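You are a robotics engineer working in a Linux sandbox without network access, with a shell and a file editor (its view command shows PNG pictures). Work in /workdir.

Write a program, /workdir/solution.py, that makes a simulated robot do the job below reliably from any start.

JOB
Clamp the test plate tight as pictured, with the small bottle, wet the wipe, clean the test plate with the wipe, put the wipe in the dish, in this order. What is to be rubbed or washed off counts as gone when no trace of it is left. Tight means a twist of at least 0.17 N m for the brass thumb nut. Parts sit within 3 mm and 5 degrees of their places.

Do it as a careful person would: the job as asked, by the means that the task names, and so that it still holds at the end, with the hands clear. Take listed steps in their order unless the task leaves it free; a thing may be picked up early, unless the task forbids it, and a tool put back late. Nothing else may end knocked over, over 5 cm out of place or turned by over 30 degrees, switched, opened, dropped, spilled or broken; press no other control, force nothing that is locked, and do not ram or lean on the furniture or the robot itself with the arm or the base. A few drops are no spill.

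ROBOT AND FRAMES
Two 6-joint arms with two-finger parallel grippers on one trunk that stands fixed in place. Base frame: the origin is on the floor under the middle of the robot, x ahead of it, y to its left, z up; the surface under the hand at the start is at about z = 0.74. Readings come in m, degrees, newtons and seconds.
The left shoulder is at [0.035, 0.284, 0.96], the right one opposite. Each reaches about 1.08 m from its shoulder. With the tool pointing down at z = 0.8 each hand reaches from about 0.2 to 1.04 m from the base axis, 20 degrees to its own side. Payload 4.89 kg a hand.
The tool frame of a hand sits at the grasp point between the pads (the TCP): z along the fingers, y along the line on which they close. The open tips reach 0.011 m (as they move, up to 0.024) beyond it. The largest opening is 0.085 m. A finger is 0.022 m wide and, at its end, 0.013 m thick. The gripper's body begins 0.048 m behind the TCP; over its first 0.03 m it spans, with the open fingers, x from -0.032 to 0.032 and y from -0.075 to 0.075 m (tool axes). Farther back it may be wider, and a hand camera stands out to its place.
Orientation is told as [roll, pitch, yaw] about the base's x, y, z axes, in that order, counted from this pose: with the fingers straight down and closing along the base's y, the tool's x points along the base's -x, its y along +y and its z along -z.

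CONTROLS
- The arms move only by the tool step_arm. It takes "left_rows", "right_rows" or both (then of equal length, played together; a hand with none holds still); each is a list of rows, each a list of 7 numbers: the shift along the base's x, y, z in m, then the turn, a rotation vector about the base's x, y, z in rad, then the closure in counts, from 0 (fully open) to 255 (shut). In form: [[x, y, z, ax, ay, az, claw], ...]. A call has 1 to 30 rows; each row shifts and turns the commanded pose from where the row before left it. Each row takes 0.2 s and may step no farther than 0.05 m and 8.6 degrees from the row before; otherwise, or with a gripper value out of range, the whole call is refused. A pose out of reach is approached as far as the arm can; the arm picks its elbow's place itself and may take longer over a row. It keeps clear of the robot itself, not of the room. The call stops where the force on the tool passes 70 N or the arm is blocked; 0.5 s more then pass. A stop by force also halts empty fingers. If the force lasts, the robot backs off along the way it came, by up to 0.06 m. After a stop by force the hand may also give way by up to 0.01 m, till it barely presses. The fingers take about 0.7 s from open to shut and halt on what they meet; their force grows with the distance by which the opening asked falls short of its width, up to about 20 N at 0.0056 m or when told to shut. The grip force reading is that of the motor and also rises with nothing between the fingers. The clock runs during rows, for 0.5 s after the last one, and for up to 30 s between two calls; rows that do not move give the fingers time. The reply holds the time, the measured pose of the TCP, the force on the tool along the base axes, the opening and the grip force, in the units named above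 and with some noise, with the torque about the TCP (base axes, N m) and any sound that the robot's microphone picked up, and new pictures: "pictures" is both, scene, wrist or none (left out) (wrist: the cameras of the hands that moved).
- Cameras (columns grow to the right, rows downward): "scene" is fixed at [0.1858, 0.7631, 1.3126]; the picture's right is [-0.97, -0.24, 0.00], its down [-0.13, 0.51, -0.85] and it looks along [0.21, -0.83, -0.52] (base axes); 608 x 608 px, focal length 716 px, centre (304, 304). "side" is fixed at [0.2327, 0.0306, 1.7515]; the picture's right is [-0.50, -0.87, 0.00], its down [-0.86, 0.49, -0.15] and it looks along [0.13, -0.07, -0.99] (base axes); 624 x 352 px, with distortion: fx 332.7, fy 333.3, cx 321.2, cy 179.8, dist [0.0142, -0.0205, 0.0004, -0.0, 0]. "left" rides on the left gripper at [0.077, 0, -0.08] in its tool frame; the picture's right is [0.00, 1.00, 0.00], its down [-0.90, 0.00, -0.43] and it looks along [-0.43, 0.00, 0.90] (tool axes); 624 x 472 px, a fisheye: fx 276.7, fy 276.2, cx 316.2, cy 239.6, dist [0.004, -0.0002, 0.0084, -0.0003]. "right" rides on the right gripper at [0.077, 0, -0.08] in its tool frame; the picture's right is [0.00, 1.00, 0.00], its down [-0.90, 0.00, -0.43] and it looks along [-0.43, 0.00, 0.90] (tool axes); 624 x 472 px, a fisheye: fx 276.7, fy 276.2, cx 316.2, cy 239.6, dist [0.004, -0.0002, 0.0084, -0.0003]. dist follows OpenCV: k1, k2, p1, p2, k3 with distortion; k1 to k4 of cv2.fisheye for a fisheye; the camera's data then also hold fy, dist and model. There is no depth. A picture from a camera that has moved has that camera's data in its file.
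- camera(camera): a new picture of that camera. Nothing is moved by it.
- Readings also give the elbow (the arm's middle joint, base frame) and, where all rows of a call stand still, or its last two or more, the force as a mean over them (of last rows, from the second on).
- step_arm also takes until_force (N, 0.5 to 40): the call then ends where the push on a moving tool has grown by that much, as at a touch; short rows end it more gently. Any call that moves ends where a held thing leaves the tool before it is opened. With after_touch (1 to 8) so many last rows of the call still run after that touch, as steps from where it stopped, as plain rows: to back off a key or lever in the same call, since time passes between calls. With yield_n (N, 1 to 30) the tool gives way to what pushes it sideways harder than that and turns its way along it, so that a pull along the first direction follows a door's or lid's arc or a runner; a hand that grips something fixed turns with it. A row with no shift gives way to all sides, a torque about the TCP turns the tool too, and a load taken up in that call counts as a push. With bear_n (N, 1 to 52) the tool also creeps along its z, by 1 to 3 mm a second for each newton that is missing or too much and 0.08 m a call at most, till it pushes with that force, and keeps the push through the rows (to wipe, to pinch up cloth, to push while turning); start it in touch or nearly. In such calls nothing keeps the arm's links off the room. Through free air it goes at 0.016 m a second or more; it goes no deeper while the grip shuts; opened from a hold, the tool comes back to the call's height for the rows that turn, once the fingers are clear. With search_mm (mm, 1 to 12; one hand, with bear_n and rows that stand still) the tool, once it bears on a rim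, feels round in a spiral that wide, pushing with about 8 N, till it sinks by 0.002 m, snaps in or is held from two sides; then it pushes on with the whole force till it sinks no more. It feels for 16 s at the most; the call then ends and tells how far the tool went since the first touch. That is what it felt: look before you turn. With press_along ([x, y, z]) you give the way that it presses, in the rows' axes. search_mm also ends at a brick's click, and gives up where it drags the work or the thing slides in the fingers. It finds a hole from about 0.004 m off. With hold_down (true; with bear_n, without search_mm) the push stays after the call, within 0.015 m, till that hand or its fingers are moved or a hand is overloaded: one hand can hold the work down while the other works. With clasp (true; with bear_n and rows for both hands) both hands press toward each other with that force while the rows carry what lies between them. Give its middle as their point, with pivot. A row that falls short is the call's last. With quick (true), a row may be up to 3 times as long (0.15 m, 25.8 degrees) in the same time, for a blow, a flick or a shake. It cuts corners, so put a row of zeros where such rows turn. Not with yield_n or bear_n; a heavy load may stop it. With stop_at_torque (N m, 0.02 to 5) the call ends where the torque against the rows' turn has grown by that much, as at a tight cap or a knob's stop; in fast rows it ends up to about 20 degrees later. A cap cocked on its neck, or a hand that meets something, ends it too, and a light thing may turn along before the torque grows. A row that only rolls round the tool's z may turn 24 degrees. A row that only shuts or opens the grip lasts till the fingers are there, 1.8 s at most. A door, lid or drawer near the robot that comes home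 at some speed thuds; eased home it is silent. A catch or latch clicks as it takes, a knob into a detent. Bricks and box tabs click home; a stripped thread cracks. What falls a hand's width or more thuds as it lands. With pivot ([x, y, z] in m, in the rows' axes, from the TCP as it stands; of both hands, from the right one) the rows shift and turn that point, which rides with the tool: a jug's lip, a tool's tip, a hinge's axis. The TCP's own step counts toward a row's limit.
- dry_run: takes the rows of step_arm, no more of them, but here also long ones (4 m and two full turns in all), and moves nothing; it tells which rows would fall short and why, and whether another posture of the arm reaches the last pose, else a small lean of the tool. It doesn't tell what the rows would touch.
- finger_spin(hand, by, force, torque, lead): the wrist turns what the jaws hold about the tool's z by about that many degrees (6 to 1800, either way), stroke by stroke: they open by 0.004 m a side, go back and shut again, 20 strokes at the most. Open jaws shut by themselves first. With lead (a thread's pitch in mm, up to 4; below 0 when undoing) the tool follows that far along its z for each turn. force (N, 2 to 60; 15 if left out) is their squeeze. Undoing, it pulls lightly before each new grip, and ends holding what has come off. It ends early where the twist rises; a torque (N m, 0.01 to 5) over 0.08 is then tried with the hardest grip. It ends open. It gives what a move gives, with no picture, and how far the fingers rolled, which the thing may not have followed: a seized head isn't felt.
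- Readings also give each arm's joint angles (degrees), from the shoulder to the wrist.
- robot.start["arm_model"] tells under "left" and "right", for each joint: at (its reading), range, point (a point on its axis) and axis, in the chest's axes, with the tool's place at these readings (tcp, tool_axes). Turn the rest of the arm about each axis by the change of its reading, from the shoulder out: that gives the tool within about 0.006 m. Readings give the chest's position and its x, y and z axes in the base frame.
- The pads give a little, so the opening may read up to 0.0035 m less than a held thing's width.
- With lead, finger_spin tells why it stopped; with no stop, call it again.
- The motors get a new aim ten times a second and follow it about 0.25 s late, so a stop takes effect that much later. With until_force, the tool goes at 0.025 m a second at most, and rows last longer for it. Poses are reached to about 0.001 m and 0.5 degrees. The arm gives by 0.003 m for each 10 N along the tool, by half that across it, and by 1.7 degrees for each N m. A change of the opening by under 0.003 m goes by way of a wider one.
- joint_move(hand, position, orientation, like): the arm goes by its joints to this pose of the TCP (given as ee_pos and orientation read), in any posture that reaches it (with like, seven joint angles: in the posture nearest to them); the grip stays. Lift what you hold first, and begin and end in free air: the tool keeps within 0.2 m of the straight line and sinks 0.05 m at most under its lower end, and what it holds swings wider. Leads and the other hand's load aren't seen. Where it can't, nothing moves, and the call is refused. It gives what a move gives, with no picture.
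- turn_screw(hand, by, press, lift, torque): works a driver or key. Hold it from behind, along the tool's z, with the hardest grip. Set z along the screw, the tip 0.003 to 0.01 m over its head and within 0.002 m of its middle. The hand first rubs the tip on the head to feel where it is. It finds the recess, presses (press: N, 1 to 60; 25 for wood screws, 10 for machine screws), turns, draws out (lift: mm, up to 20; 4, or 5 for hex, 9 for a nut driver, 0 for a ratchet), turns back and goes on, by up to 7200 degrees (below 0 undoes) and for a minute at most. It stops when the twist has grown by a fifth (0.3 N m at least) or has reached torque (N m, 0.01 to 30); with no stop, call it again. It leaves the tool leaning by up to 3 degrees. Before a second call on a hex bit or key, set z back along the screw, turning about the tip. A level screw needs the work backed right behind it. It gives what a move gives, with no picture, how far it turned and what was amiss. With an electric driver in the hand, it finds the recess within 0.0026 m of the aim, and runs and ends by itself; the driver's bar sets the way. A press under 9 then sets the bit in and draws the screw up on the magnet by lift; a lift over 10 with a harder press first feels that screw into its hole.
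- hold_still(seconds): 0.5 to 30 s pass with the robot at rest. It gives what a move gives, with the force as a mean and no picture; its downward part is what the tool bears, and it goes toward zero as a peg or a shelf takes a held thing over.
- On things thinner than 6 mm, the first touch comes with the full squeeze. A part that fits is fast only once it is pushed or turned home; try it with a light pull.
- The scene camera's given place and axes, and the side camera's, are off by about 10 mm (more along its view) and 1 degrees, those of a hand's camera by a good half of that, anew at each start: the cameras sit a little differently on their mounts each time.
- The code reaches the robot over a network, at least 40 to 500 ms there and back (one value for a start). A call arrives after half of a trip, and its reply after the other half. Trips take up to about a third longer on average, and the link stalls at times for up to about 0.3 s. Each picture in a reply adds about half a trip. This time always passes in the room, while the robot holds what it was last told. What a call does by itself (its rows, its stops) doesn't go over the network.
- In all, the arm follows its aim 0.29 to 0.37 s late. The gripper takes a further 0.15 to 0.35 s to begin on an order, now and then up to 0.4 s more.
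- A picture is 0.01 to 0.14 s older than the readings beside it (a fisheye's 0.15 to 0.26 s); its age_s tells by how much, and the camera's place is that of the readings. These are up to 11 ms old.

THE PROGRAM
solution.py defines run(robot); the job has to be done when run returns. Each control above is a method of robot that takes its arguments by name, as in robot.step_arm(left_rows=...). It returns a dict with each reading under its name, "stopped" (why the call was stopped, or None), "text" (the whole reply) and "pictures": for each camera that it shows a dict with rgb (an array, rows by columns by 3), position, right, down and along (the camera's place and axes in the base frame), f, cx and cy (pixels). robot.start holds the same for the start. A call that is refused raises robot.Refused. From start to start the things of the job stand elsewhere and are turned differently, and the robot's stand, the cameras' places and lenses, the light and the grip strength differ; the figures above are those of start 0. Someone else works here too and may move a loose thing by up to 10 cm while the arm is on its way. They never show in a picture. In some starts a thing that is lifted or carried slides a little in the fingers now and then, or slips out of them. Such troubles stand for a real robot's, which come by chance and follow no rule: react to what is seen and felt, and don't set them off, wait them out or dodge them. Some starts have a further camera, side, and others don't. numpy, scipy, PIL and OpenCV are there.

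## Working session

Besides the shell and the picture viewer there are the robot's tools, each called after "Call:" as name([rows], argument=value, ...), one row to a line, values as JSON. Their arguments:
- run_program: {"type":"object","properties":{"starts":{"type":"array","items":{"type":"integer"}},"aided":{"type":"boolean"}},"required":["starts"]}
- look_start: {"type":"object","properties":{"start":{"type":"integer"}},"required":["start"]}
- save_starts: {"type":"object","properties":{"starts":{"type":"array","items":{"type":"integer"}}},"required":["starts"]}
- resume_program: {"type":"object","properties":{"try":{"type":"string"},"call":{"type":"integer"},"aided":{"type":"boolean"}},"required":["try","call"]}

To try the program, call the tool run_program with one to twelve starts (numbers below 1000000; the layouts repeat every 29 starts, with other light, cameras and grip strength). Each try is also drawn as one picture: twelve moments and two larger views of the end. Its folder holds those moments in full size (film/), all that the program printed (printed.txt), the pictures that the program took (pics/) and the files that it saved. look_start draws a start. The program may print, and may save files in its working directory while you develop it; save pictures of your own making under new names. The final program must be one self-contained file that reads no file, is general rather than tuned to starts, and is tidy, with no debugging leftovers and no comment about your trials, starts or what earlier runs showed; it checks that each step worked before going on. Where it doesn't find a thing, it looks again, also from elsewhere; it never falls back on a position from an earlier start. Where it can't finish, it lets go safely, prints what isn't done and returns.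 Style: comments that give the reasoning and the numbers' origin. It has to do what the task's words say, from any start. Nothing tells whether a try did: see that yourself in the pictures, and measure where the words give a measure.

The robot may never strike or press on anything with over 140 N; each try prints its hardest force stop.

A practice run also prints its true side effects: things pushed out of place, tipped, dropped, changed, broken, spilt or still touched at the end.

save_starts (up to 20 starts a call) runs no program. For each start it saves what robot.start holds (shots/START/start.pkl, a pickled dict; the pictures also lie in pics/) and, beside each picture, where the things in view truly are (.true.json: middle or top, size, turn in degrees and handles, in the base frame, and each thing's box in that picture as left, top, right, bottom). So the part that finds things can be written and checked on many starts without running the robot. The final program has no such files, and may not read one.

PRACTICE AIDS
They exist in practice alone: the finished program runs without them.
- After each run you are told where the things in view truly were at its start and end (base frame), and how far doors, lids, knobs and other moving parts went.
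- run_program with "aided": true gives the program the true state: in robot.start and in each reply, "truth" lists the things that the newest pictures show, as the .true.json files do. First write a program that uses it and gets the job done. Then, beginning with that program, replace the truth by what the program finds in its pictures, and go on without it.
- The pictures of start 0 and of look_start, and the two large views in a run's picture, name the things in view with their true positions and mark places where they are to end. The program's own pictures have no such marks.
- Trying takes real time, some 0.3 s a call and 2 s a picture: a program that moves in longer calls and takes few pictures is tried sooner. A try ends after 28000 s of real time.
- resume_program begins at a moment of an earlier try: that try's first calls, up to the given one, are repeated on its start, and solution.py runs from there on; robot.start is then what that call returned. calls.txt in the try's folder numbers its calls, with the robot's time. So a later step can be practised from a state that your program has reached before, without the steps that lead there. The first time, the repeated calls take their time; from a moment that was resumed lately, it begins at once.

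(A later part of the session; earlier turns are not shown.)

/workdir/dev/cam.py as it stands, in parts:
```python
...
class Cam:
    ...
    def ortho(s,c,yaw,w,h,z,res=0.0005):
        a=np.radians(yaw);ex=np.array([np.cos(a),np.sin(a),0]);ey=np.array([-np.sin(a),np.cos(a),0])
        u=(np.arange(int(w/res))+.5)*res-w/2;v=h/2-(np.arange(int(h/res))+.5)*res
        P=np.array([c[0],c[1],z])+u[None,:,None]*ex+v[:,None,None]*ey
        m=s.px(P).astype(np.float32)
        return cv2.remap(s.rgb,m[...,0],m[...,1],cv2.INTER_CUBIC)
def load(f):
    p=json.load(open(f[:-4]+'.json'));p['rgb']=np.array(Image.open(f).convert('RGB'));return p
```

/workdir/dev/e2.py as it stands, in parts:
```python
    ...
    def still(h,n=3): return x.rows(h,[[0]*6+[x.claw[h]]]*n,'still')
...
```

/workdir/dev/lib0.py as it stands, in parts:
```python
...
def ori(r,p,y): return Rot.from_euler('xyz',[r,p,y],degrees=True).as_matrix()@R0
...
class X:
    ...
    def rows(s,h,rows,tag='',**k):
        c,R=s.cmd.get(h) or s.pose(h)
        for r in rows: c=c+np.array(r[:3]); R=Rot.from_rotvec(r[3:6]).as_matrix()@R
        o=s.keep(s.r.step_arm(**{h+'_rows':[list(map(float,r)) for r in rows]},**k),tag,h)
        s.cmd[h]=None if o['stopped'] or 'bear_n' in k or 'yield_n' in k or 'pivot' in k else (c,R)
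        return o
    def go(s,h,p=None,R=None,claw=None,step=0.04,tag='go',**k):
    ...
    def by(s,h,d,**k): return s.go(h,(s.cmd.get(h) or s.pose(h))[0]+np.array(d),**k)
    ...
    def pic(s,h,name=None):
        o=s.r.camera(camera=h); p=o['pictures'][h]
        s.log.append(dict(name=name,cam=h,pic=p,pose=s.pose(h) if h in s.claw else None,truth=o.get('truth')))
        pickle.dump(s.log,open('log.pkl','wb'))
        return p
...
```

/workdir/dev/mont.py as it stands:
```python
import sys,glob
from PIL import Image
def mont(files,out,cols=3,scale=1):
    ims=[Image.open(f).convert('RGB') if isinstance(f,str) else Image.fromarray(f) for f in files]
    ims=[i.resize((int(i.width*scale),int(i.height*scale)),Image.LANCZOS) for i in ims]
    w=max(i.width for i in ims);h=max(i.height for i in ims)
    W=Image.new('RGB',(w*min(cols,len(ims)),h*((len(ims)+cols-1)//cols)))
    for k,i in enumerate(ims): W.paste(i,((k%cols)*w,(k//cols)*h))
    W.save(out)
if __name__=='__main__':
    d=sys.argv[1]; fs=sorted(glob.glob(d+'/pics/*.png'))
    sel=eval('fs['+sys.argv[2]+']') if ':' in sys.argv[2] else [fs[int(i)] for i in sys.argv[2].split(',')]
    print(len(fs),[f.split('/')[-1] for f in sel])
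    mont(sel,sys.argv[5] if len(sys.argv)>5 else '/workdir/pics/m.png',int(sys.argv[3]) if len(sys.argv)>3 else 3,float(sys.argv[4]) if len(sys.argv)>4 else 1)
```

Call:
resume_program(try="015_start3", call=205, aided=true)

```text
start 3: the program ran to its end; ended at 435 s after 15 calls; force stops 0; side effects: none; picture: runs/018_start3/film.png
truly, at the start (base frame, m): test plate middle [0.346, 0.209, 0.749], turned -89.0 degrees; head clamp bar middle [0.461, 0.255, 0.746], turned -92.0 degrees; tail clamp bar middle [0.523, 0.138, 0.747], turned -85.0 degrees; brass thumb nut middle [0.391, -0.246, 0.747], turned -42.0 degrees; brass thumb nut middle [0.582, 0.122, 0.747], turned -120.0 degrees; small bottle middle [0.524, -0.283, 0.813], turned -145.0 degrees; wipe middle [0.302, -0.26, 0.743]; waste top [0.559, -0.142, 0.744], turned -110.0 degrees; small bottle flip lid middle [0.542, -0.309, 0.902], turned to 130.0 degrees (shut 0.0, open 140.0); small bottle cap middle [0.524, -0.283, 0.88], turned -145.0 degrees; keeper cap middle [0.402, 0.59, 0.874], turned -90.0 degrees; scrap tray middle [0.402, 0.455, 0.757], turned -90.0 degrees; dish middle [0.559, -0.142, 0.751], turned -110.0 degrees; leaflet middle [0.751, 0.035, 0.873], turned -91.0 degrees; leaflet middle [0.691, 0.695, 0.873], turned -90.0 degrees; gum pipe middle [0.402, 0.695, 0.853], turned -90.0 degrees
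truly, at the end (base frame, m): test plate middle [0.353, -0.05, 0.765], turned -90.0 degrees; head clamp bar middle [0.406, -0.049, 0.763], turned -90.0 degrees; tail clamp bar middle [0.289, -0.05, 0.764], turned -90.0 degrees; brass thumb nut middle [0.391, -0.246, 0.747], turned -42.0 degrees; brass thumb nut middle [0.406, 0.01, 0.777], turned -142.0 degrees; small bottle middle [0.524, -0.283, 0.813], turned -143.0 degrees; wipe middle [0.303, -0.259, 0.742]; waste top [0.559, -0.142, 0.744], turned -110.0 degrees; small bottle cap middle [0.524, -0.283, 0.88], turned -143.0 degrees; small bottle flip lid middle [0.543, -0.307, 0.902], turned to 129.9 degrees (shut 0.0, open 140.0); dish middle [0.559, -0.142, 0.751], turned -110.0 degrees; scrap tray middle [0.402, 0.455, 0.757], turned -90.0 degrees; keeper cap middle [0.402, 0.59, 0.874], turned -90.0 degrees; leaflet middle [0.751, 0.035, 0.873], turned -91.0 degrees; gum pipe middle [0.402, 0.695, 0.853], turned -90.0 degrees; steel roller middle [0.402, 0.695, 0.819], turned -90.0 degrees
truly, parts that move: small bottle flip lid turns from 0 (shut) to 140 (open) degrees: 130 at the start, 129.9 to 130 on the way, 129.9 at the end
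down t 422.9 [0.3025, -0.2593, 0.7666] [0.0, 0.1, 97.8] F [0.6, -0.1, 2.1] T [0.0, 0.02, 0.02] op 0.0354 0.8 stop stopped in row 1 (right hand): the force on the tool changed by as much as was asked; the commanded pose now lies on the row's line, as far along as the tool got []
press t 424.8 [0.3029, -0.2591, 0.7659] [0.0, 0.1, 97.8] F [-2.8, -0.9, 13.9] T [0.0, 0.08, 0.0] op 0.0359 2.1 stop  []
[{'name': 'wipe', 'centre': [0.302, -0.26, 0.742], 'corners': [[0.259, -0.228, 0.743], [0.27, -0.303, 0.743], [0.345, -0.292, 0.743], [0.334, -0.217, 0.743]], 'top_z': 0.743}]
pinch t 427.1 [0.304, -0.259, 0.7669] [-0.3, 0.3, 97.7] F [-0.1, -0.6, 13.3] T [-0.06, 0.06, -0.02] op 0.0209 1.5 stop  []
[{'name': 'wipe', 'centre': [0.304, -0.26, 0.742], 'corners': [[0.261, -0.233, 0.743], [0.274, -0.3, 0.743], [0.347, -0.285, 0.743], [0.333, -0.219, 0.743]], 'top_z': 0.743}]
pinch t 429.4 [0.3042, -0.2588, 0.7671] [-0.1, 0.2, 97.7] F [0.3, -0.4, 13.7] T [-0.01, -0.01, 0.0] op 0.0115 2.0 stop  []
[{'name': 'wipe', 'centre': [0.303, -0.259, 0.742], 'corners': [[0.266, -0.233, 0.743], [0.273, -0.294, 0.743], [0.343, -0.284, 0.743], [0.33, -0.221, 0.743]], 'top_z': 0.743}]
pinch t 432.2 [0.3039, -0.2589, 0.767] [-0.1, 0.0, 97.7] F [-0.3, 2.3, 12.8] T [0.04, -0.02, 0.02] op 0.0002 34.6 stop  []
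[{'name': 'wipe', 'centre': [0.304, -0.259, 0.742], 'corners': [[0.27, -0.231, 0.743], [0.271, -0.286, 0.743], [0.34, -0.283, 0.743], [0.331, -0.224, 0.743]], 'top_z': 0.743}]
up t 433.5 [0.303, -0.2592, 0.7854] [0.1, 0.0, 97.7] F [1.4, 0.4, -0.5] T [0.03, 0.09, 0.02] op 0.0002 34.4 stop stopped in row 2 (right hand): the held thing left the tool; the commanded pose is now the measured one []
[{'name': 'wipe', 'centre': [0.303, -0.259, 0.742], 'corners': [[0.269, -0.231, 0.743], [0.271, -0.291, 0.743], [0.341, -0.284, 0.742], [0.331, -0.222, 0.743]], 'top_z': 0.743}]
```

```bash
cd /workdir; python3 dev/mont.py runs/018_start3 -6: 3 0.75
```

```text
6 ['249_right.png', '251_right.png', '253_right.png', '255_right.png', '257_right.png', '260_right.png']
```

View /workdir/pics/m.png

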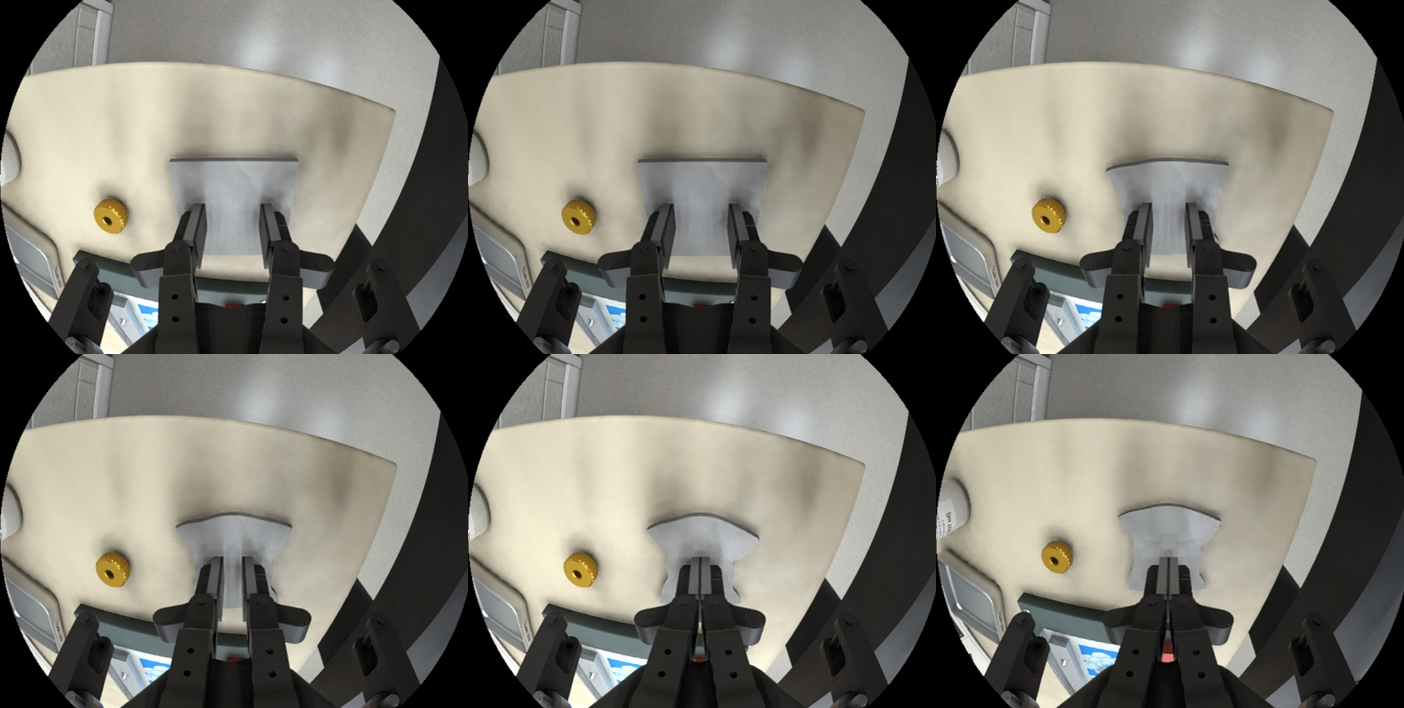

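```bash
cd /workdir; grep "^\[{" runs/014_start3/printed.txt | cut -c1-200 | head -5; cat > dev/e12.py <<'EOF'
C0=110; BN=8
def run(robot):
    x=X(robot); h='right'
    def w(): print([t for t in x.log[-1]['truth'] if t['name'] in('wipe',)])
    x.go(h,[.33,-.26,1.0],ori(0,0,98),claw=C0); x.go(h,[.302,-.26,.80]); x.pic(h); w(); x.go(h,[.302,-.26,.772]); x.by(h,[0,0,-.02],until_force=3,tag='down'); x.pic(h)
    x.rows(h,[[0]*6+[C0]]*5,'press',bear_n=BN); x.pic(h); w()
    for c in (190,255):
        x.rows(h,[[0]*6+[c]]*5,'pinch',bear_n=BN); x.claw[h]=255; x.pic(h); w()
    x.by(h,[0,0,.04],tag='up'); x.still(h,5); x.pic(h); w()
EOF
cat dev/lib0.py dev/e12.py > solution.py
```

```text
[{'name': 'wipe', 'centre': [0.302, -0.26, 0.743], 'corners': [[0.259, -0.228, 0.743], [0.27, -0.303, 0.743], [0.345, -0.292, 0.743], [0.334, -0.217, 0.743]], 'top_z': 0.744}]
[{'name': 'wipe', 'centre': [0.302, -0.26, 0.743], 'corners': [[0.259, -0.228, 0.743], [0.27, -0.303, 0.743], [0.345, -0.292, 0.743], [0.334, -0.217, 0.743]], 'top_z': 0.743}]
[{'name': 'wipe', 'centre': [0.302, -0.26, 0.742], 'corners': [[0.259, -0.228, 0.743], [0.27, -0.303, 0.743], [0.345, -0.292, 0.743], [0.334, -0.217, 0.743]], 'top_z': 0.743}]
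[{'name': 'wipe', 'centre': [0.302, -0.26, 0.742], 'corners': [[0.259, -0.228, 0.743], [0.27, -0.303, 0.743], [0.345, -0.292, 0.743], [0.334, -0.217, 0.743]], 'top_z': 0.743}]
[{'name': 'wipe', 'centre': [0.302, -0.26, 0.742], 'corners': [[0.259, -0.228, 0.743], [0.27, -0.303, 0.743], [0.345, -0.292, 0.743], [0.334, -0.217, 0.743]], 'top_z': 0.743}]
```

Call:
run_program(starts=[3], aided=true)

```text
start 3: the program ran to its end; ended at 19 s after 15 calls; force stops 0; side effects: pc pad is still touched; picture: runs/019_start3/film.png
truly, at the start (base frame, m): test plate middle [0.346, 0.209, 0.749], turned -89.0 degrees; head clamp bar middle [0.461, 0.255, 0.746], turned -92.0 degrees; tail clamp bar middle [0.523, 0.138, 0.747], turned -85.0 degrees; brass thumb nut middle [0.391, -0.246, 0.747], turned -42.0 degrees; brass thumb nut middle [0.582, 0.122, 0.747], turned -120.0 degrees; small bottle middle [0.524, -0.283, 0.813], turned -145.0 degrees; wipe middle [0.302, -0.26, 0.743]; waste top [0.559, -0.142, 0.744], turned -110.0 degrees; small bottle flip lid middle [0.542, -0.309, 0.902], turned to 130.0 degrees (shut 0.0, open 140.0); small bottle cap middle [0.524, -0.283, 0.88], turned -145.0 degrees; keeper cap middle [0.402, 0.59, 0.874], turned -90.0 degrees; scrap tray middle [0.402, 0.455, 0.757], turned -90.0 degrees; dish middle [0.559, -0.142, 0.751], turned -110.0 degrees; leaflet middle [0.751, 0.035, 0.873], turned -91.0 degrees; leaflet middle [0.691, 0.695, 0.873], turned -90.0 degrees; gum pipe middle [0.402, 0.695, 0.853], turned -90.0 degrees
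truly, at the end (base frame, m): test plate middle [0.346, 0.209, 0.749], turned -89.0 degrees; head clamp bar middle [0.461, 0.255, 0.746], turned -92.0 degrees; tail clamp bar middle [0.523, 0.138, 0.747], turned -85.0 degrees; brass thumb nut middle [0.391, -0.246, 0.747], turned -42.0 degrees; brass thumb nut middle [0.582, 0.122, 0.747], turned -120.0 degrees; small bottle middle [0.524, -0.283, 0.813], turned -145.0 degrees; wipe middle [0.304, -0.26, 0.778]; waste top [0.559, -0.142, 0.744], turned -110.0 degrees; small bottle cap middle [0.524, -0.283, 0.88], turned -145.0 degrees; small bottle flip lid middle [0.542, -0.309, 0.902], turned to 130.0 degrees (shut 0.0, open 140.0); dish middle [0.559, -0.142, 0.751], turned -110.0 degrees; keeper cap middle [0.402, 0.59, 0.874], turned -90.0 degrees; scrap tray middle [0.402, 0.455, 0.757], turned -90.0 degrees; leaflet middle [0.751, 0.035, 0.873], turned -91.0 degrees; leaflet middle [0.691, 0.695, 0.873], turned -90.0 degrees; gum pipe middle [0.402, 0.695, 0.853], turned -90.0 degrees
truly, parts that move: small bottle flip lid turns from 0 (shut) to 140 (open) degrees: 130 at the start, 130 to 130 on the way, 130 at the end
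[{'name': 'wipe', 'centre': [0.302, -0.26, 0.743], 'corners': [[0.259, -0.228, 0.743], [0.27, -0.303, 0.743], [0.345, -0.292, 0.743], [0.334, -0.217, 0.743]], 'top_z': 0.744}]
down t 7.7 [0.3026, -0.26, 0.7647] [-0.1, 0.0, 97.9] F [-0.2, -0.6, 1.9] T [-0.01, 0.05, -0.01] op 0.0484 0.1 stop stopped in row 1 (right hand): the force on the tool changed by as much as was asked; the commanded pose now lies on the row's line, as far along as the tool got []
press t 9.6 [0.3028, -0.2602, 0.764] [-0.1, 0.0, 97.9] F [-1.3, 0.5, 9.4] T [-0.02, 0.08, 0.01] op 0.0487 1.4 stop  []
[{'name': 'wipe', 'centre': [0.302, -0.26, 0.742], 'corners': [[0.259, -0.228, 0.744], [0.27, -0.303, 0.744], [0.345, -0.292, 0.744], [0.335, -0.217, 0.744]], 'top_z': 0.744}]
pinch t 12.5 [0.3035, -0.2597, 0.767] [-0.2, 0.0, 97.9] F [1.3, 0.2, 7.4] T [-0.03, -0.03, -0.01] op 0.0202 0.6 stop  []
[{'name': 'wipe', 'centre': [0.303, -0.259, 0.746], 'corners': [[0.272, -0.226, 0.742], [0.283, -0.3, 0.742], [0.335, -0.292, 0.742], [0.324, -0.219, 0.742]], 'top_z': 0.76}]
pinch t 15.8 [0.3035, -0.2596, 0.767] [-0.4, 0.0, 97.8] F [1.3, -1.0, 10.4] T [0.01, 0.0, -0.01] op 0.004 43.0 stop  []
[{'name': 'wipe', 'centre': [0.304, -0.259, 0.746], 'corners': [[0.276, -0.228, 0.742], [0.285, -0.297, 0.742], [0.331, -0.29, 0.742], [0.324, -0.223, 0.742]], 'top_z': 0.761}]
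up t 17.1 [0.3032, -0.26, 0.8044] [-0.2, -0.1, 97.8] F [0.3, 0.1, -0.1] T [0.05, 0.01, -0.03] op 0.004 42.7 stop  []
[{'name': 'wipe', 'centre': [0.304, -0.26, 0.778], 'corners': [[0.288, -0.225, 0.761], [0.288, -0.295, 0.764], [0.32, -0.293, 0.762], [0.32, -0.226, 0.764]], 'top_z': 0.798}]
```

```bash
cd /workdir; python3 dev/mont.py runs/019_start3 -6: 3 0.75
```

```text
10 ['004_right.png', '007_right.png', '009_right.png', '012_right.png', '014_right.png', '018_right.png']
```

View /workdir/pics/m.png

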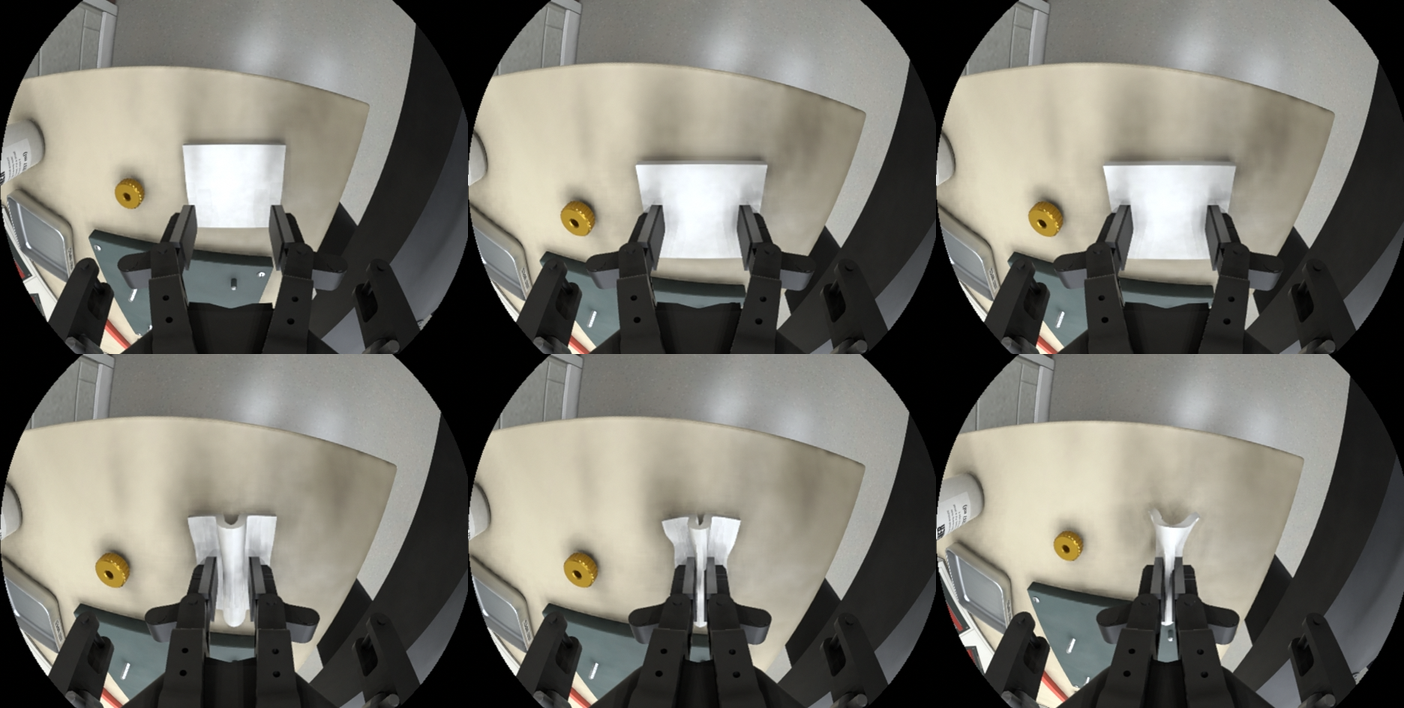

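Call:
resume_program(try="015_start3", call=205, aided=true)

```text
start 3: the program ran to its end; ended at 441 s after 15 calls; force stops 0; side effects: none; picture: runs/020_start3/film.png
truly, at the start (base frame, m): test plate middle [0.346, 0.209, 0.749], turned -89.0 degrees; head clamp bar middle [0.461, 0.255, 0.746], turned -92.0 degrees; tail clamp bar middle [0.523, 0.138, 0.747], turned -85.0 degrees; brass thumb nut middle [0.391, -0.246, 0.747], turned -42.0 degrees; brass thumb nut middle [0.582, 0.122, 0.747], turned -120.0 degrees; small bottle middle [0.524, -0.283, 0.813], turned -145.0 degrees; wipe middle [0.302, -0.26, 0.743]; waste top [0.559, -0.142, 0.744], turned -110.0 degrees; small bottle flip lid middle [0.542, -0.309, 0.902], turned to 130.0 degrees (shut 0.0, open 140.0); small bottle cap middle [0.524, -0.283, 0.88], turned -145.0 degrees; keeper cap middle [0.402, 0.59, 0.874], turned -90.0 degrees; scrap tray middle [0.402, 0.455, 0.757], turned -90.0 degrees; dish middle [0.559, -0.142, 0.751], turned -110.0 degrees; leaflet middle [0.751, 0.035, 0.873], turned -91.0 degrees; leaflet middle [0.691, 0.695, 0.873], turned -90.0 degrees; gum pipe middle [0.402, 0.695, 0.853], turned -90.0 degrees
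truly, at the end (base frame, m): test plate middle [0.353, -0.05, 0.765], turned -90.0 degrees; head clamp bar middle [0.406, -0.049, 0.763], turned -90.0 degrees; tail clamp bar middle [0.289, -0.05, 0.764], turned -90.0 degrees; brass thumb nut middle [0.391, -0.246, 0.747], turned -42.0 degrees; brass thumb nut middle [0.406, 0.01, 0.777], turned -142.0 degrees; small bottle middle [0.524, -0.283, 0.813], turned -143.0 degrees; wipe middle [0.304, -0.259, 0.742]; waste top [0.559, -0.142, 0.744], turned -110.0 degrees; small bottle cap middle [0.524, -0.283, 0.88], turned -143.0 degrees; small bottle flip lid middle [0.543, -0.307, 0.902], turned to 129.9 degrees (shut 0.0, open 140.0); dish middle [0.559, -0.142, 0.751], turned -110.0 degrees; scrap tray middle [0.402, 0.455, 0.757], turned -90.0 degrees; keeper cap middle [0.402, 0.59, 0.874], turned -90.0 degrees; leaflet middle [0.751, 0.035, 0.873], turned -91.0 degrees; gum pipe middle [0.402, 0.695, 0.853], turned -90.0 degrees; steel roller middle [0.402, 0.695, 0.819], turned -90.0 degrees
truly, parts that move: small bottle flip lid turns from 0 (shut) to 140 (open) degrees: 130 at the start, 129.9 to 130 on the way, 129.9 at the end
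[{'name': 'wipe', 'centre': [0.302, -0.26, 0.742], 'corners': [[0.259, -0.228, 0.743], [0.27, -0.303, 0.743], [0.345, -0.292, 0.743], [0.334, -0.217, 0.743]], 'top_z': 0.743}]
down t 425.0 [0.3018, -0.2591, 0.7651] [0.0, 0.2, 97.7] F [-0.4, -0.5, 1.9] T [-0.02, -0.03, 0.01] op 0.0486 0.7 stop stopped in row 1 (right hand): the force on the tool changed by as much as was asked; the commanded pose now lies on the row's line, as far along as the tool got []
press t 426.9 [0.3021, -0.2591, 0.7642] [0.0, 0.2, 97.7] F [-0.4, -0.7, 6.8] T [-0.04, 0.02, 0.01] op 0.0486 0.8 stop  []
[{'name': 'wipe', 'centre': [0.302, -0.26, 0.742], 'corners': [[0.259, -0.228, 0.743], [0.27, -0.303, 0.743], [0.345, -0.292, 0.743], [0.335, -0.217, 0.743]], 'top_z': 0.743}]
pinch t 430.2 [0.3028, -0.259, 0.767] [0.1, 0.2, 97.7] F [1.0, -0.5, 7.9] T [-0.01, -0.01, 0.01] op 0.02 1.3 stop  []
[{'name': 'wipe', 'centre': [0.303, -0.26, 0.742], 'corners': [[0.267, -0.232, 0.743], [0.27, -0.29, 0.744], [0.34, -0.286, 0.743], [0.335, -0.228, 0.743]], 'top_z': 0.744}]
pinch t 436.9 [0.3024, -0.2588, 0.7674] [-0.2, 0.3, 97.7] F [1.0, 0.3, 8.1] T [0.01, -0.04, 0.02] op 0.0016 1.5 stop  []
[{'name': 'wipe', 'centre': [0.303, -0.259, 0.742], 'corners': [[0.272, -0.232, 0.744], [0.271, -0.281, 0.744], [0.337, -0.285, 0.743], [0.334, -0.235, 0.743]], 'top_z': 0.744}]
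up t 438.9 [0.3018, -0.2597, 0.8052] [0.1, 0.1, 97.7] F [-1.1, 0.4, 1.0] T [0.01, -0.01, 0.01] op 0.0 34.9 stop  []
[{'name': 'wipe', 'centre': [0.304, -0.259, 0.742], 'corners': [[0.27, -0.232, 0.743], [0.272, -0.287, 0.743], [0.34, -0.284, 0.742], [0.335, -0.23, 0.743]], 'top_z': 0.743}]
```

```bash
cd /workdir; sed -i "s/x.go(h,\[.302,-.26,.772\]); /x.go(h,[.302,-.26,.772]); robot.hold_still(seconds=25); x.pic(h); w(); /" dev/e12.py; cat dev/lib0.py dev/e12.py > solution.py
```

```text
(no output)
```

Call:
run_program(starts=[3], aided=true)

```text
start 3: the program ran to its end; ended at 44 s after 17 calls; force stops 0; side effects: pc pad is still touched; picture: runs/021_start3/film.png
truly, at the start (base frame, m): test plate middle [0.346, 0.209, 0.749], turned -89.0 degrees; head clamp bar middle [0.461, 0.255, 0.746], turned -92.0 degrees; tail clamp bar middle [0.523, 0.138, 0.747], turned -85.0 degrees; brass thumb nut middle [0.391, -0.246, 0.747], turned -42.0 degrees; brass thumb nut middle [0.582, 0.122, 0.747], turned -120.0 degrees; small bottle middle [0.524, -0.283, 0.813], turned -145.0 degrees; wipe middle [0.302, -0.26, 0.743]; waste top [0.559, -0.142, 0.744], turned -110.0 degrees; small bottle flip lid middle [0.542, -0.309, 0.902], turned to 130.0 degrees (shut 0.0, open 140.0); small bottle cap middle [0.524, -0.283, 0.88], turned -145.0 degrees; keeper cap middle [0.402, 0.59, 0.874], turned -90.0 degrees; scrap tray middle [0.402, 0.455, 0.757], turned -90.0 degrees; dish middle [0.559, -0.142, 0.751], turned -110.0 degrees; leaflet middle [0.751, 0.035, 0.873], turned -91.0 degrees; leaflet middle [0.691, 0.695, 0.873], turned -90.0 degrees; gum pipe middle [0.402, 0.695, 0.853], turned -90.0 degrees
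truly, at the end (base frame, m): test plate middle [0.346, 0.209, 0.749], turned -89.0 degrees; head clamp bar middle [0.461, 0.255, 0.746], turned -92.0 degrees; tail clamp bar middle [0.523, 0.138, 0.747], turned -85.0 degrees; brass thumb nut middle [0.391, -0.246, 0.747], turned -42.0 degrees; brass thumb nut middle [0.582, 0.122, 0.747], turned -120.0 degrees; small bottle middle [0.524, -0.283, 0.813], turned -145.0 degrees; wipe middle [0.303, -0.26, 0.778]; waste top [0.559, -0.142, 0.744], turned -110.0 degrees; small bottle cap middle [0.524, -0.283, 0.88], turned -145.0 degrees; small bottle flip lid middle [0.542, -0.309, 0.902], turned to 130.0 degrees (shut 0.0, open 140.0); dish middle [0.559, -0.142, 0.751], turned -110.0 degrees; keeper cap middle [0.402, 0.59, 0.874], turned -90.0 degrees; scrap tray middle [0.402, 0.455, 0.757], turned -90.0 degrees; leaflet middle [0.751, 0.035, 0.873], turned -91.0 degrees; leaflet middle [0.691, 0.695, 0.873], turned -90.0 degrees; gum pipe middle [0.402, 0.695, 0.853], turned -90.0 degrees
truly, parts that move: small bottle flip lid turns from 0 (shut) to 140 (open) degrees: 130 at the start, 130 to 130 on the way, 130 at the end
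[{'name': 'wipe', 'centre': [0.302, -0.26, 0.743], 'corners': [[0.259, -0.228, 0.743], [0.27, -0.303, 0.743], [0.345, -0.292, 0.743], [0.334, -0.217, 0.743]], 'top_z': 0.744}]
[{'name': 'wipe', 'centre': [0.302, -0.26, 0.743], 'corners': [[0.259, -0.228, 0.743], [0.27, -0.303, 0.743], [0.345, -0.292, 0.743], [0.334, -0.217, 0.743]], 'top_z': 0.744}]
down t 33.4 [0.3024, -0.2602, 0.7648] [-0.1, 0.0, 97.9] F [0.2, 0.0, 2.5] T [-0.02, 0.03, -0.02] op 0.0484 0.9 stop stopped in row 1 (right hand): the force on the tool changed by as much as was asked; the commanded pose now lies on the row's line, as far along as the tool got []
press t 35.3 [0.3027, -0.2602, 0.7642] [-0.1, 0.0, 97.9] F [-0.7, -0.3, 7.6] T [-0.02, 0.07, 0.04] op 0.0484 1.1 stop  []
[{'name': 'wipe', 'centre': [0.302, -0.26, 0.742], 'corners': [[0.259, -0.228, 0.744], [0.27, -0.303, 0.744], [0.345, -0.292, 0.744], [0.335, -0.217, 0.744]], 'top_z': 0.744}]
pinch t 38.2 [0.3039, -0.2597, 0.7668] [-0.2, 0.0, 97.9] F [0.7, -0.7, 9.6] T [-0.04, 0.02, 0.03] op 0.02 1.3 stop  []
[{'name': 'wipe', 'centre': [0.304, -0.26, 0.746], 'corners': [[0.273, -0.226, 0.742], [0.284, -0.3, 0.742], [0.335, -0.292, 0.742], [0.324, -0.219, 0.742]], 'top_z': 0.76}]
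pinch t 41.3 [0.3036, -0.2595, 0.767] [-0.2, 0.0, 97.8] F [-0.3, -0.7, 9.4] T [-0.01, -0.01, 0.02] op 0.0042 42.6 stop  []
[{'name': 'wipe', 'centre': [0.304, -0.259, 0.746], 'corners': [[0.276, -0.228, 0.742], [0.286, -0.297, 0.742], [0.331, -0.29, 0.742], [0.324, -0.223, 0.742]], 'top_z': 0.761}]
up t 42.6 [0.3033, -0.2602, 0.8042] [0.0, -0.1, 97.8] F [-0.5, 0.5, 0.7] T [-0.01, -0.03, -0.03] op 0.0042 43.3 stop  []
[{'name': 'wipe', 'centre': [0.303, -0.26, 0.778], 'corners': [[0.287, -0.226, 0.762], [0.289, -0.295, 0.764], [0.32, -0.293, 0.762], [0.319, -0.226, 0.764]], 'top_z': 0.798}]
```

```bash
cd /workdir; cat > dev/e13.py <<'EOF'
def run(robot):
    x=X(robot); h='right'
    def w(): x.pic(h); t=[t for t in x.log[-1]['truth'] if t['name'] in('wipe',)]; print('   ',t[0]['centre'],t[0]['top_z'],t[0]['corners'])
    x.go(h,[.302,-.26,.80],ori(0,0,98),claw=0); x.go(h,[.302,-.26,.758]); x.by(h,[0,0,-.02],until_force=3,tag='down'); w()
    x.rows(h,[[0]*6+[c] for c in (20,40,60,80,100,120,140,160,180,180,180)],'pinch',bear_n=3); x.claw[h]=180; w()
    x.by(h,[0,0,.004],tag='up'); w()
    x.by(h,[0,0,.004],tag='up'); w()
    x.by(h,[0,0,.01],tag='up'); w()
    x.by(h,[0,0,.02],tag='up'); x.still(h,10); w()
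EOF
cat dev/lib0.py dev/e13.py > solution.py
```

```text
(no output)
```

Call:
resume_program(try="015_start3", call=205, aided=true)

```text
start 3: the program ran to its end; ended at 440 s after 15 calls; force stops 0; side effects: pc pad is still touched; picture: runs/022_start3/film.png
truly, at the start (base frame, m): test plate middle [0.346, 0.209, 0.749], turned -89.0 degrees; head clamp bar middle [0.461, 0.255, 0.746], turned -92.0 degrees; tail clamp bar middle [0.523, 0.138, 0.747], turned -85.0 degrees; brass thumb nut middle [0.391, -0.246, 0.747], turned -42.0 degrees; brass thumb nut middle [0.582, 0.122, 0.747], turned -120.0 degrees; small bottle middle [0.524, -0.283, 0.813], turned -145.0 degrees; wipe middle [0.302, -0.26, 0.743]; waste top [0.559, -0.142, 0.744], turned -110.0 degrees; small bottle flip lid middle [0.542, -0.309, 0.902], turned to 130.0 degrees (shut 0.0, open 140.0); small bottle cap middle [0.524, -0.283, 0.88], turned -145.0 degrees; keeper cap middle [0.402, 0.59, 0.874], turned -90.0 degrees; scrap tray middle [0.402, 0.455, 0.757], turned -90.0 degrees; dish middle [0.559, -0.142, 0.751], turned -110.0 degrees; leaflet middle [0.751, 0.035, 0.873], turned -91.0 degrees; leaflet middle [0.691, 0.695, 0.873], turned -90.0 degrees; gum pipe middle [0.402, 0.695, 0.853], turned -90.0 degrees
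truly, at the end (base frame, m): test plate middle [0.353, -0.05, 0.765], turned -90.0 degrees; head clamp bar middle [0.406, -0.049, 0.763], turned -90.0 degrees; tail clamp bar middle [0.289, -0.05, 0.764], turned -90.0 degrees; brass thumb nut middle [0.391, -0.246, 0.747], turned -42.0 degrees; brass thumb nut middle [0.406, 0.01, 0.777], turned -142.0 degrees; small bottle middle [0.524, -0.283, 0.813], turned -143.0 degrees; wipe middle [0.302, -0.26, 0.779]; waste top [0.559, -0.142, 0.744], turned -110.0 degrees; small bottle cap middle [0.524, -0.283, 0.88], turned -143.0 degrees; small bottle flip lid middle [0.543, -0.307, 0.902], turned to 129.9 degrees (shut 0.0, open 140.0); dish middle [0.559, -0.142, 0.751], turned -110.0 degrees; scrap tray middle [0.402, 0.455, 0.757], turned -90.0 degrees; keeper cap middle [0.402, 0.59, 0.874], turned -90.0 degrees; leaflet middle [0.751, 0.035, 0.873], turned -91.0 degrees; gum pipe middle [0.402, 0.695, 0.853], turned -90.0 degrees; steel roller middle [0.402, 0.695, 0.819], turned -90.0 degrees
truly, parts that move: small bottle flip lid turns from 0 (shut) to 140 (open) degrees: 130 at the start, 129.9 to 130 on the way, 129.9 at the end
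down t 422.9 [0.3025, -0.2593, 0.7517] [0.0, 0.0, 97.8] F [-0.6, 1.0, -0.2] T [-0.02, -0.01, 0.01] op 0.0854 0.1 stop  ["right hand out of reach, approached as far as the arm can: row 1 (row 1: the arm would meet the robot's body; short by 0.014 m and 0.0 degrees)"]
    [0.302, -0.26, 0.742] 0.743 [[0.259, -0.228, 0.743], [0.27, -0.303, 0.743], [0.345, -0.292, 0.743], [0.334, -0.217, 0.743]]
pinch t 432.6 [0.3027, -0.2594, 0.7639] [0.0, 0.0, 97.9] F [0.1, -0.8, 3.2] T [-0.01, 0.05, -0.01] op 0.0251 2.6 stop  []
    [0.303, -0.26, 0.742] 0.743 [[0.276, -0.232, 0.742], [0.283, -0.293, 0.743], [0.333, -0.286, 0.743], [0.321, -0.226, 0.743]]
up t 433.6 [0.303, -0.2594, 0.7667] [0.0, 0.0, 97.9] F [-0.2, 0.8, -0.3] T [-0.03, 0.0, 0.0] op 0.0251 2.2 stop  []
    [0.303, -0.26, 0.745] 0.746 [[0.276, -0.231, 0.745], [0.283, -0.293, 0.746], [0.332, -0.286, 0.745], [0.321, -0.226, 0.745]]
up t 434.7 [0.3029, -0.2593, 0.7711] [0.0, 0.0, 97.9] F [0.0, 0.7, -0.4] T [0.0, 0.01, 0.02] op 0.0251 2.5 stop  []
    [0.303, -0.26, 0.749] 0.75 [[0.276, -0.231, 0.749], [0.283, -0.293, 0.75], [0.332, -0.286, 0.749], [0.321, -0.226, 0.75]]
up t 435.8 [0.3026, -0.2594, 0.7809] [-0.1, 0.0, 97.9] F [-0.1, -0.2, 0.0] T [0.01, 0.01, -0.01] op 0.0251 2.8 stop  []
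    [0.303, -0.26, 0.759] 0.76 [[0.276, -0.231, 0.759], [0.283, -0.293, 0.76], [0.332, -0.287, 0.759], [0.321, -0.226, 0.76]]
up t 436.9 [0.3027, -0.2593, 0.801] [-0.1, 0.0, 97.9] F [-0.2, -0.3, 0.7] T [0.0, -0.03, -0.03] op 0.0251 2.4 stop  []
    [0.302, -0.26, 0.779] 0.78 [[0.276, -0.231, 0.779], [0.283, -0.293, 0.78], [0.332, -0.287, 0.779], [0.321, -0.226, 0.78]]
```

```bash
cd /workdir; python3 dev/mont.py runs/022_start3 -6: 3 0.75
```

```text
6 ['249_right.png', '251_right.png', '253_right.png', '255_right.png', '257_right.png', '261_right.png']
```

View /workdir/pics/m.png

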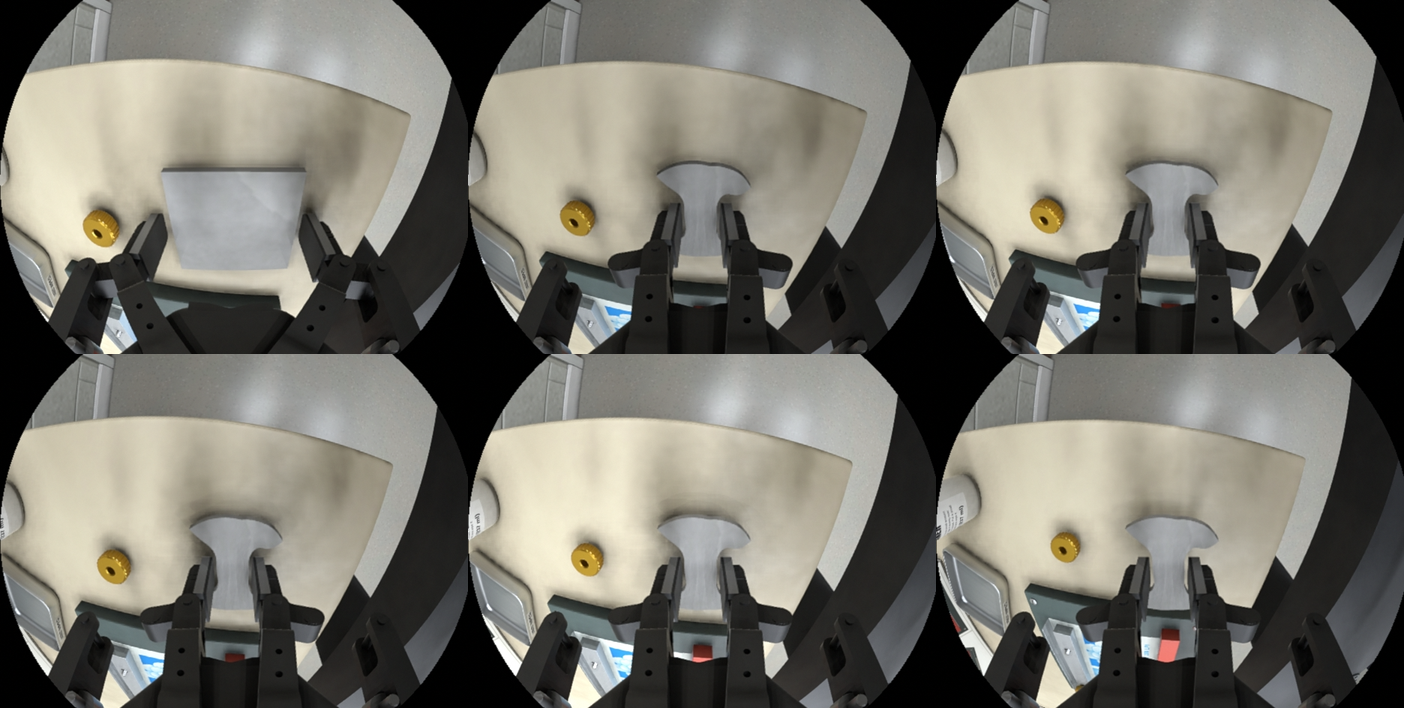

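```bash
cd /workdir; tail -2 runs/022_start3/calls.txt; cat > dev/e14.py <<'EOF'
def run(robot):
    x=X(robot); h='right'; x.claw[h]=180
    def w(): x.pic(h); t=[t for t in x.log[-1]['truth'] if t['name'] in('wipe',)]; print('   ',t[0]['centre'],t[0]['top_z'],t[0]['corners'])
    def look(): x.go(h,[.35,.03,.825],ori(0,0,90)); x.still(h); w(); x.log[-1]['name']='look'
    x.by(h,[0,0,.025]); look()
    r=lambda dx,dy,n:[[dx/n,dy/n,0,0,0,0,180]]*n
    for i in range(2):
        x.go(h,[.35,-.05,.79]); x.by(h,[0,0,-.03],until_force=2,tag='down'); w()
        x.rows(h,r(0,0,2)+r(0,.04,4)+r(0,-.08,8)+r(0,.08,8)+r(0,-.04,4),'rub',bear_n=5); w()
        x.by(h,[0,0,.04]); look()
    x.pic(h)
EOF
cat dev/lib0.py dev/e14.py > solution.py
```

```text
219 439.7 s step_arm
220 439.7 s camera
```

Call:
resume_program(try="022_start3", call=219, aided=true)

```text
start 3: the program ran to its end; ended at 469 s after 23 calls; force stops 0; side effects: pc pad is still touched; picture: runs/023_start3/film.png
truly, at the start (base frame, m): test plate middle [0.346, 0.209, 0.749], turned -89.0 degrees; head clamp bar middle [0.461, 0.255, 0.746], turned -92.0 degrees; tail clamp bar middle [0.523, 0.138, 0.747], turned -85.0 degrees; brass thumb nut middle [0.391, -0.246, 0.747], turned -42.0 degrees; brass thumb nut middle [0.582, 0.122, 0.747], turned -120.0 degrees; small bottle middle [0.524, -0.283, 0.813], turned -145.0 degrees; wipe middle [0.302, -0.26, 0.743]; waste top [0.559, -0.142, 0.744], turned -110.0 degrees; small bottle flip lid middle [0.542, -0.309, 0.902], turned to 130.0 degrees (shut 0.0, open 140.0); small bottle cap middle [0.524, -0.283, 0.88], turned -145.0 degrees; keeper cap middle [0.402, 0.59, 0.874], turned -90.0 degrees; scrap tray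 middle [0.402, 0.455, 0.757], turned -90.0 degrees; dish middle [0.559, -0.142, 0.751], turned -110.0 degrees; leaflet middle [0.751, 0.035, 0.873], turned -91.0 degrees; leaflet middle [0.691, 0.695, 0.873], turned -90.0 degrees; gum pipe middle [0.402, 0.695, 0.853], turned -90.0 degrees
truly, at the end (base frame, m): test plate middle [0.353, -0.05, 0.765], turned -90.0 degrees; head clamp bar middle [0.406, -0.049, 0.763], turned -90.0 degrees; tail clamp bar middle [0.289, -0.05, 0.764], turned -90.0 degrees; brass thumb nut middle [0.391, -0.246, 0.747], turned -42.0 degrees; brass thumb nut middle [0.406, 0.01, 0.777], turned -142.0 degrees; small bottle middle [0.524, -0.283, 0.813], turned -143.0 degrees; wipe middle [0.35, 0.027, 0.801]; waste top [0.559, -0.142, 0.744], turned -110.0 degrees; dish middle [0.559, -0.142, 0.751], turned -110.0 degrees; scrap tray middle [0.402, 0.455, 0.757], turned -90.0 degrees; keeper cap middle [0.402, 0.59, 0.874], turned -90.0 degrees; small bottle cap middle [0.524, -0.283, 0.88], turned -143.0 degrees; leaflet middle [0.751, 0.035, 0.873], turned -91.0 degrees; small bottle flip lid middle [0.543, -0.307, 0.902], turned to 129.9 degrees (shut 0.0, open 140.0); gum pipe middle [0.402, 0.695, 0.853], turned -90.0 degrees; steel roller middle [0.402, 0.695, 0.819], turned -90.0 degrees
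truly, parts that move: small bottle flip lid turns from 0 (shut) to 140 (open) degrees: 130 at the start, 129.9 to 130 on the way, 129.9 at the end
    [0.349, 0.029, 0.803] 0.803 [[0.319, 0.004, 0.803], [0.376, 0.0, 0.803], [0.378, 0.055, 0.803], [0.327, 0.059, 0.802]]
down t 446.9 [0.3498, -0.0506, 0.7805] [0.0, 0.1, 90.0] F [0.7, 1.1, 1.3] T [0.02, 0.02, 0.03] op 0.0252 1.8 stop stopped in row 1 (right hand): the force on the tool changed by as much as was asked; the commanded pose now lies on the row's line, as far along as the tool got []
    [0.35, -0.052, 0.759] 0.76 [[0.319, -0.076, 0.76], [0.376, -0.08, 0.759], [0.378, -0.026, 0.76], [0.327, -0.021, 0.759]]
rub t 453.0 [0.3498, -0.0499, 0.7806] [0.0, -0.1, 90.0] F [-0.1, 2.4, 3.0] T [0.05, 0.01, 0.02] op 0.0254 1.9 stop  []
    [0.349, -0.051, 0.759] 0.76 [[0.318, -0.075, 0.76], [0.376, -0.079, 0.759], [0.377, -0.025, 0.76], [0.327, -0.02, 0.759]]
    [0.349, 0.028, 0.801] 0.802 [[0.318, 0.004, 0.801], [0.376, -0.001, 0.802], [0.377, 0.054, 0.801], [0.327, 0.059, 0.801]]
down t 459.4 [0.3506, -0.0514, 0.7805] [0.0, 0.1, 90.0] F [0.3, -0.2, 1.5] T [-0.03, -0.02, -0.02] op 0.0248 2.2 stop stopped in row 1 (right hand): the force on the tool changed by as much as was asked; the commanded pose now lies on the row's line, as far along as the tool got []
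    [0.35, -0.053, 0.759] 0.76 [[0.319, -0.077, 0.76], [0.376, -0.081, 0.759], [0.378, -0.026, 0.76], [0.328, -0.022, 0.759]]
rub t 465.5 [0.3502, -0.0502, 0.7806] [0.0, -0.1, 90.0] F [0.1, 2.6, 4.6] T [0.09, -0.02, 0.03] op 0.0253 2.4 stop  []
    [0.35, -0.051, 0.759] 0.76 [[0.319, -0.076, 0.76], [0.376, -0.08, 0.759], [0.378, -0.025, 0.76], [0.328, -0.021, 0.759]]
    [0.35, 0.027, 0.801] 0.801 [[0.319, 0.003, 0.801], [0.376, -0.001, 0.801], [0.378, 0.054, 0.801], [0.328, 0.058, 0.801]]
```

```bash
cd /workdir; python3 dev/mont.py runs/023_start3 -8:-1 3 0.75
```

```text
8 ['265_right.png', '268_right.png', '270_right.png', '274_right.png', '277_right.png', '280_right.png', '284_right.png']
```

View /workdir/pics/m.png

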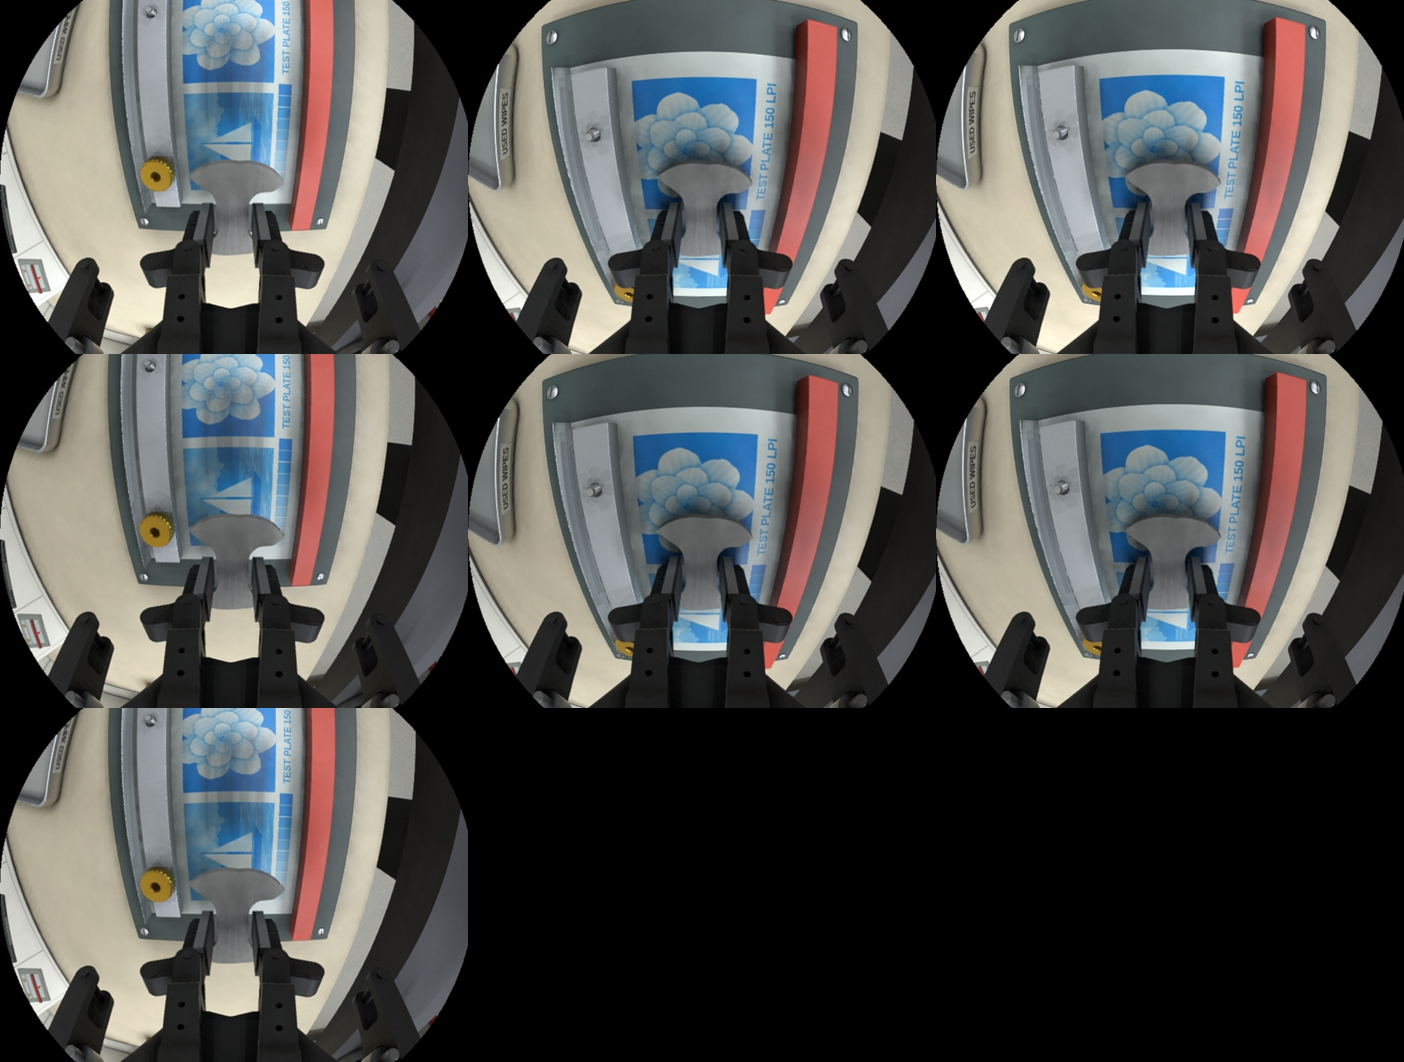

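```bash
cd /workdir; cat > dev/pl.py <<'EOF'
import sys,pickle; sys.path.insert(0,'/workdir/dev')
from cam import *; from mont import mont
L=pickle.load(open(sys.argv[1]+'/log.pkl','rb'))
ims=[]
for l in L:
    if l['name']!='look': continue
    c=Cam(l['pic']); a=c.ortho([.352,-.05],-90,.17,.11,.757,0.00025).astype(float); ims.append(np.clip(a*210/np.percentile(a,90),0,255).astype(np.uint8))
mont(ims,'/workdir/pics/m.png',2,1)
EOF
python3 dev/pl.py runs/023_start3
```

```text
(no output)
```

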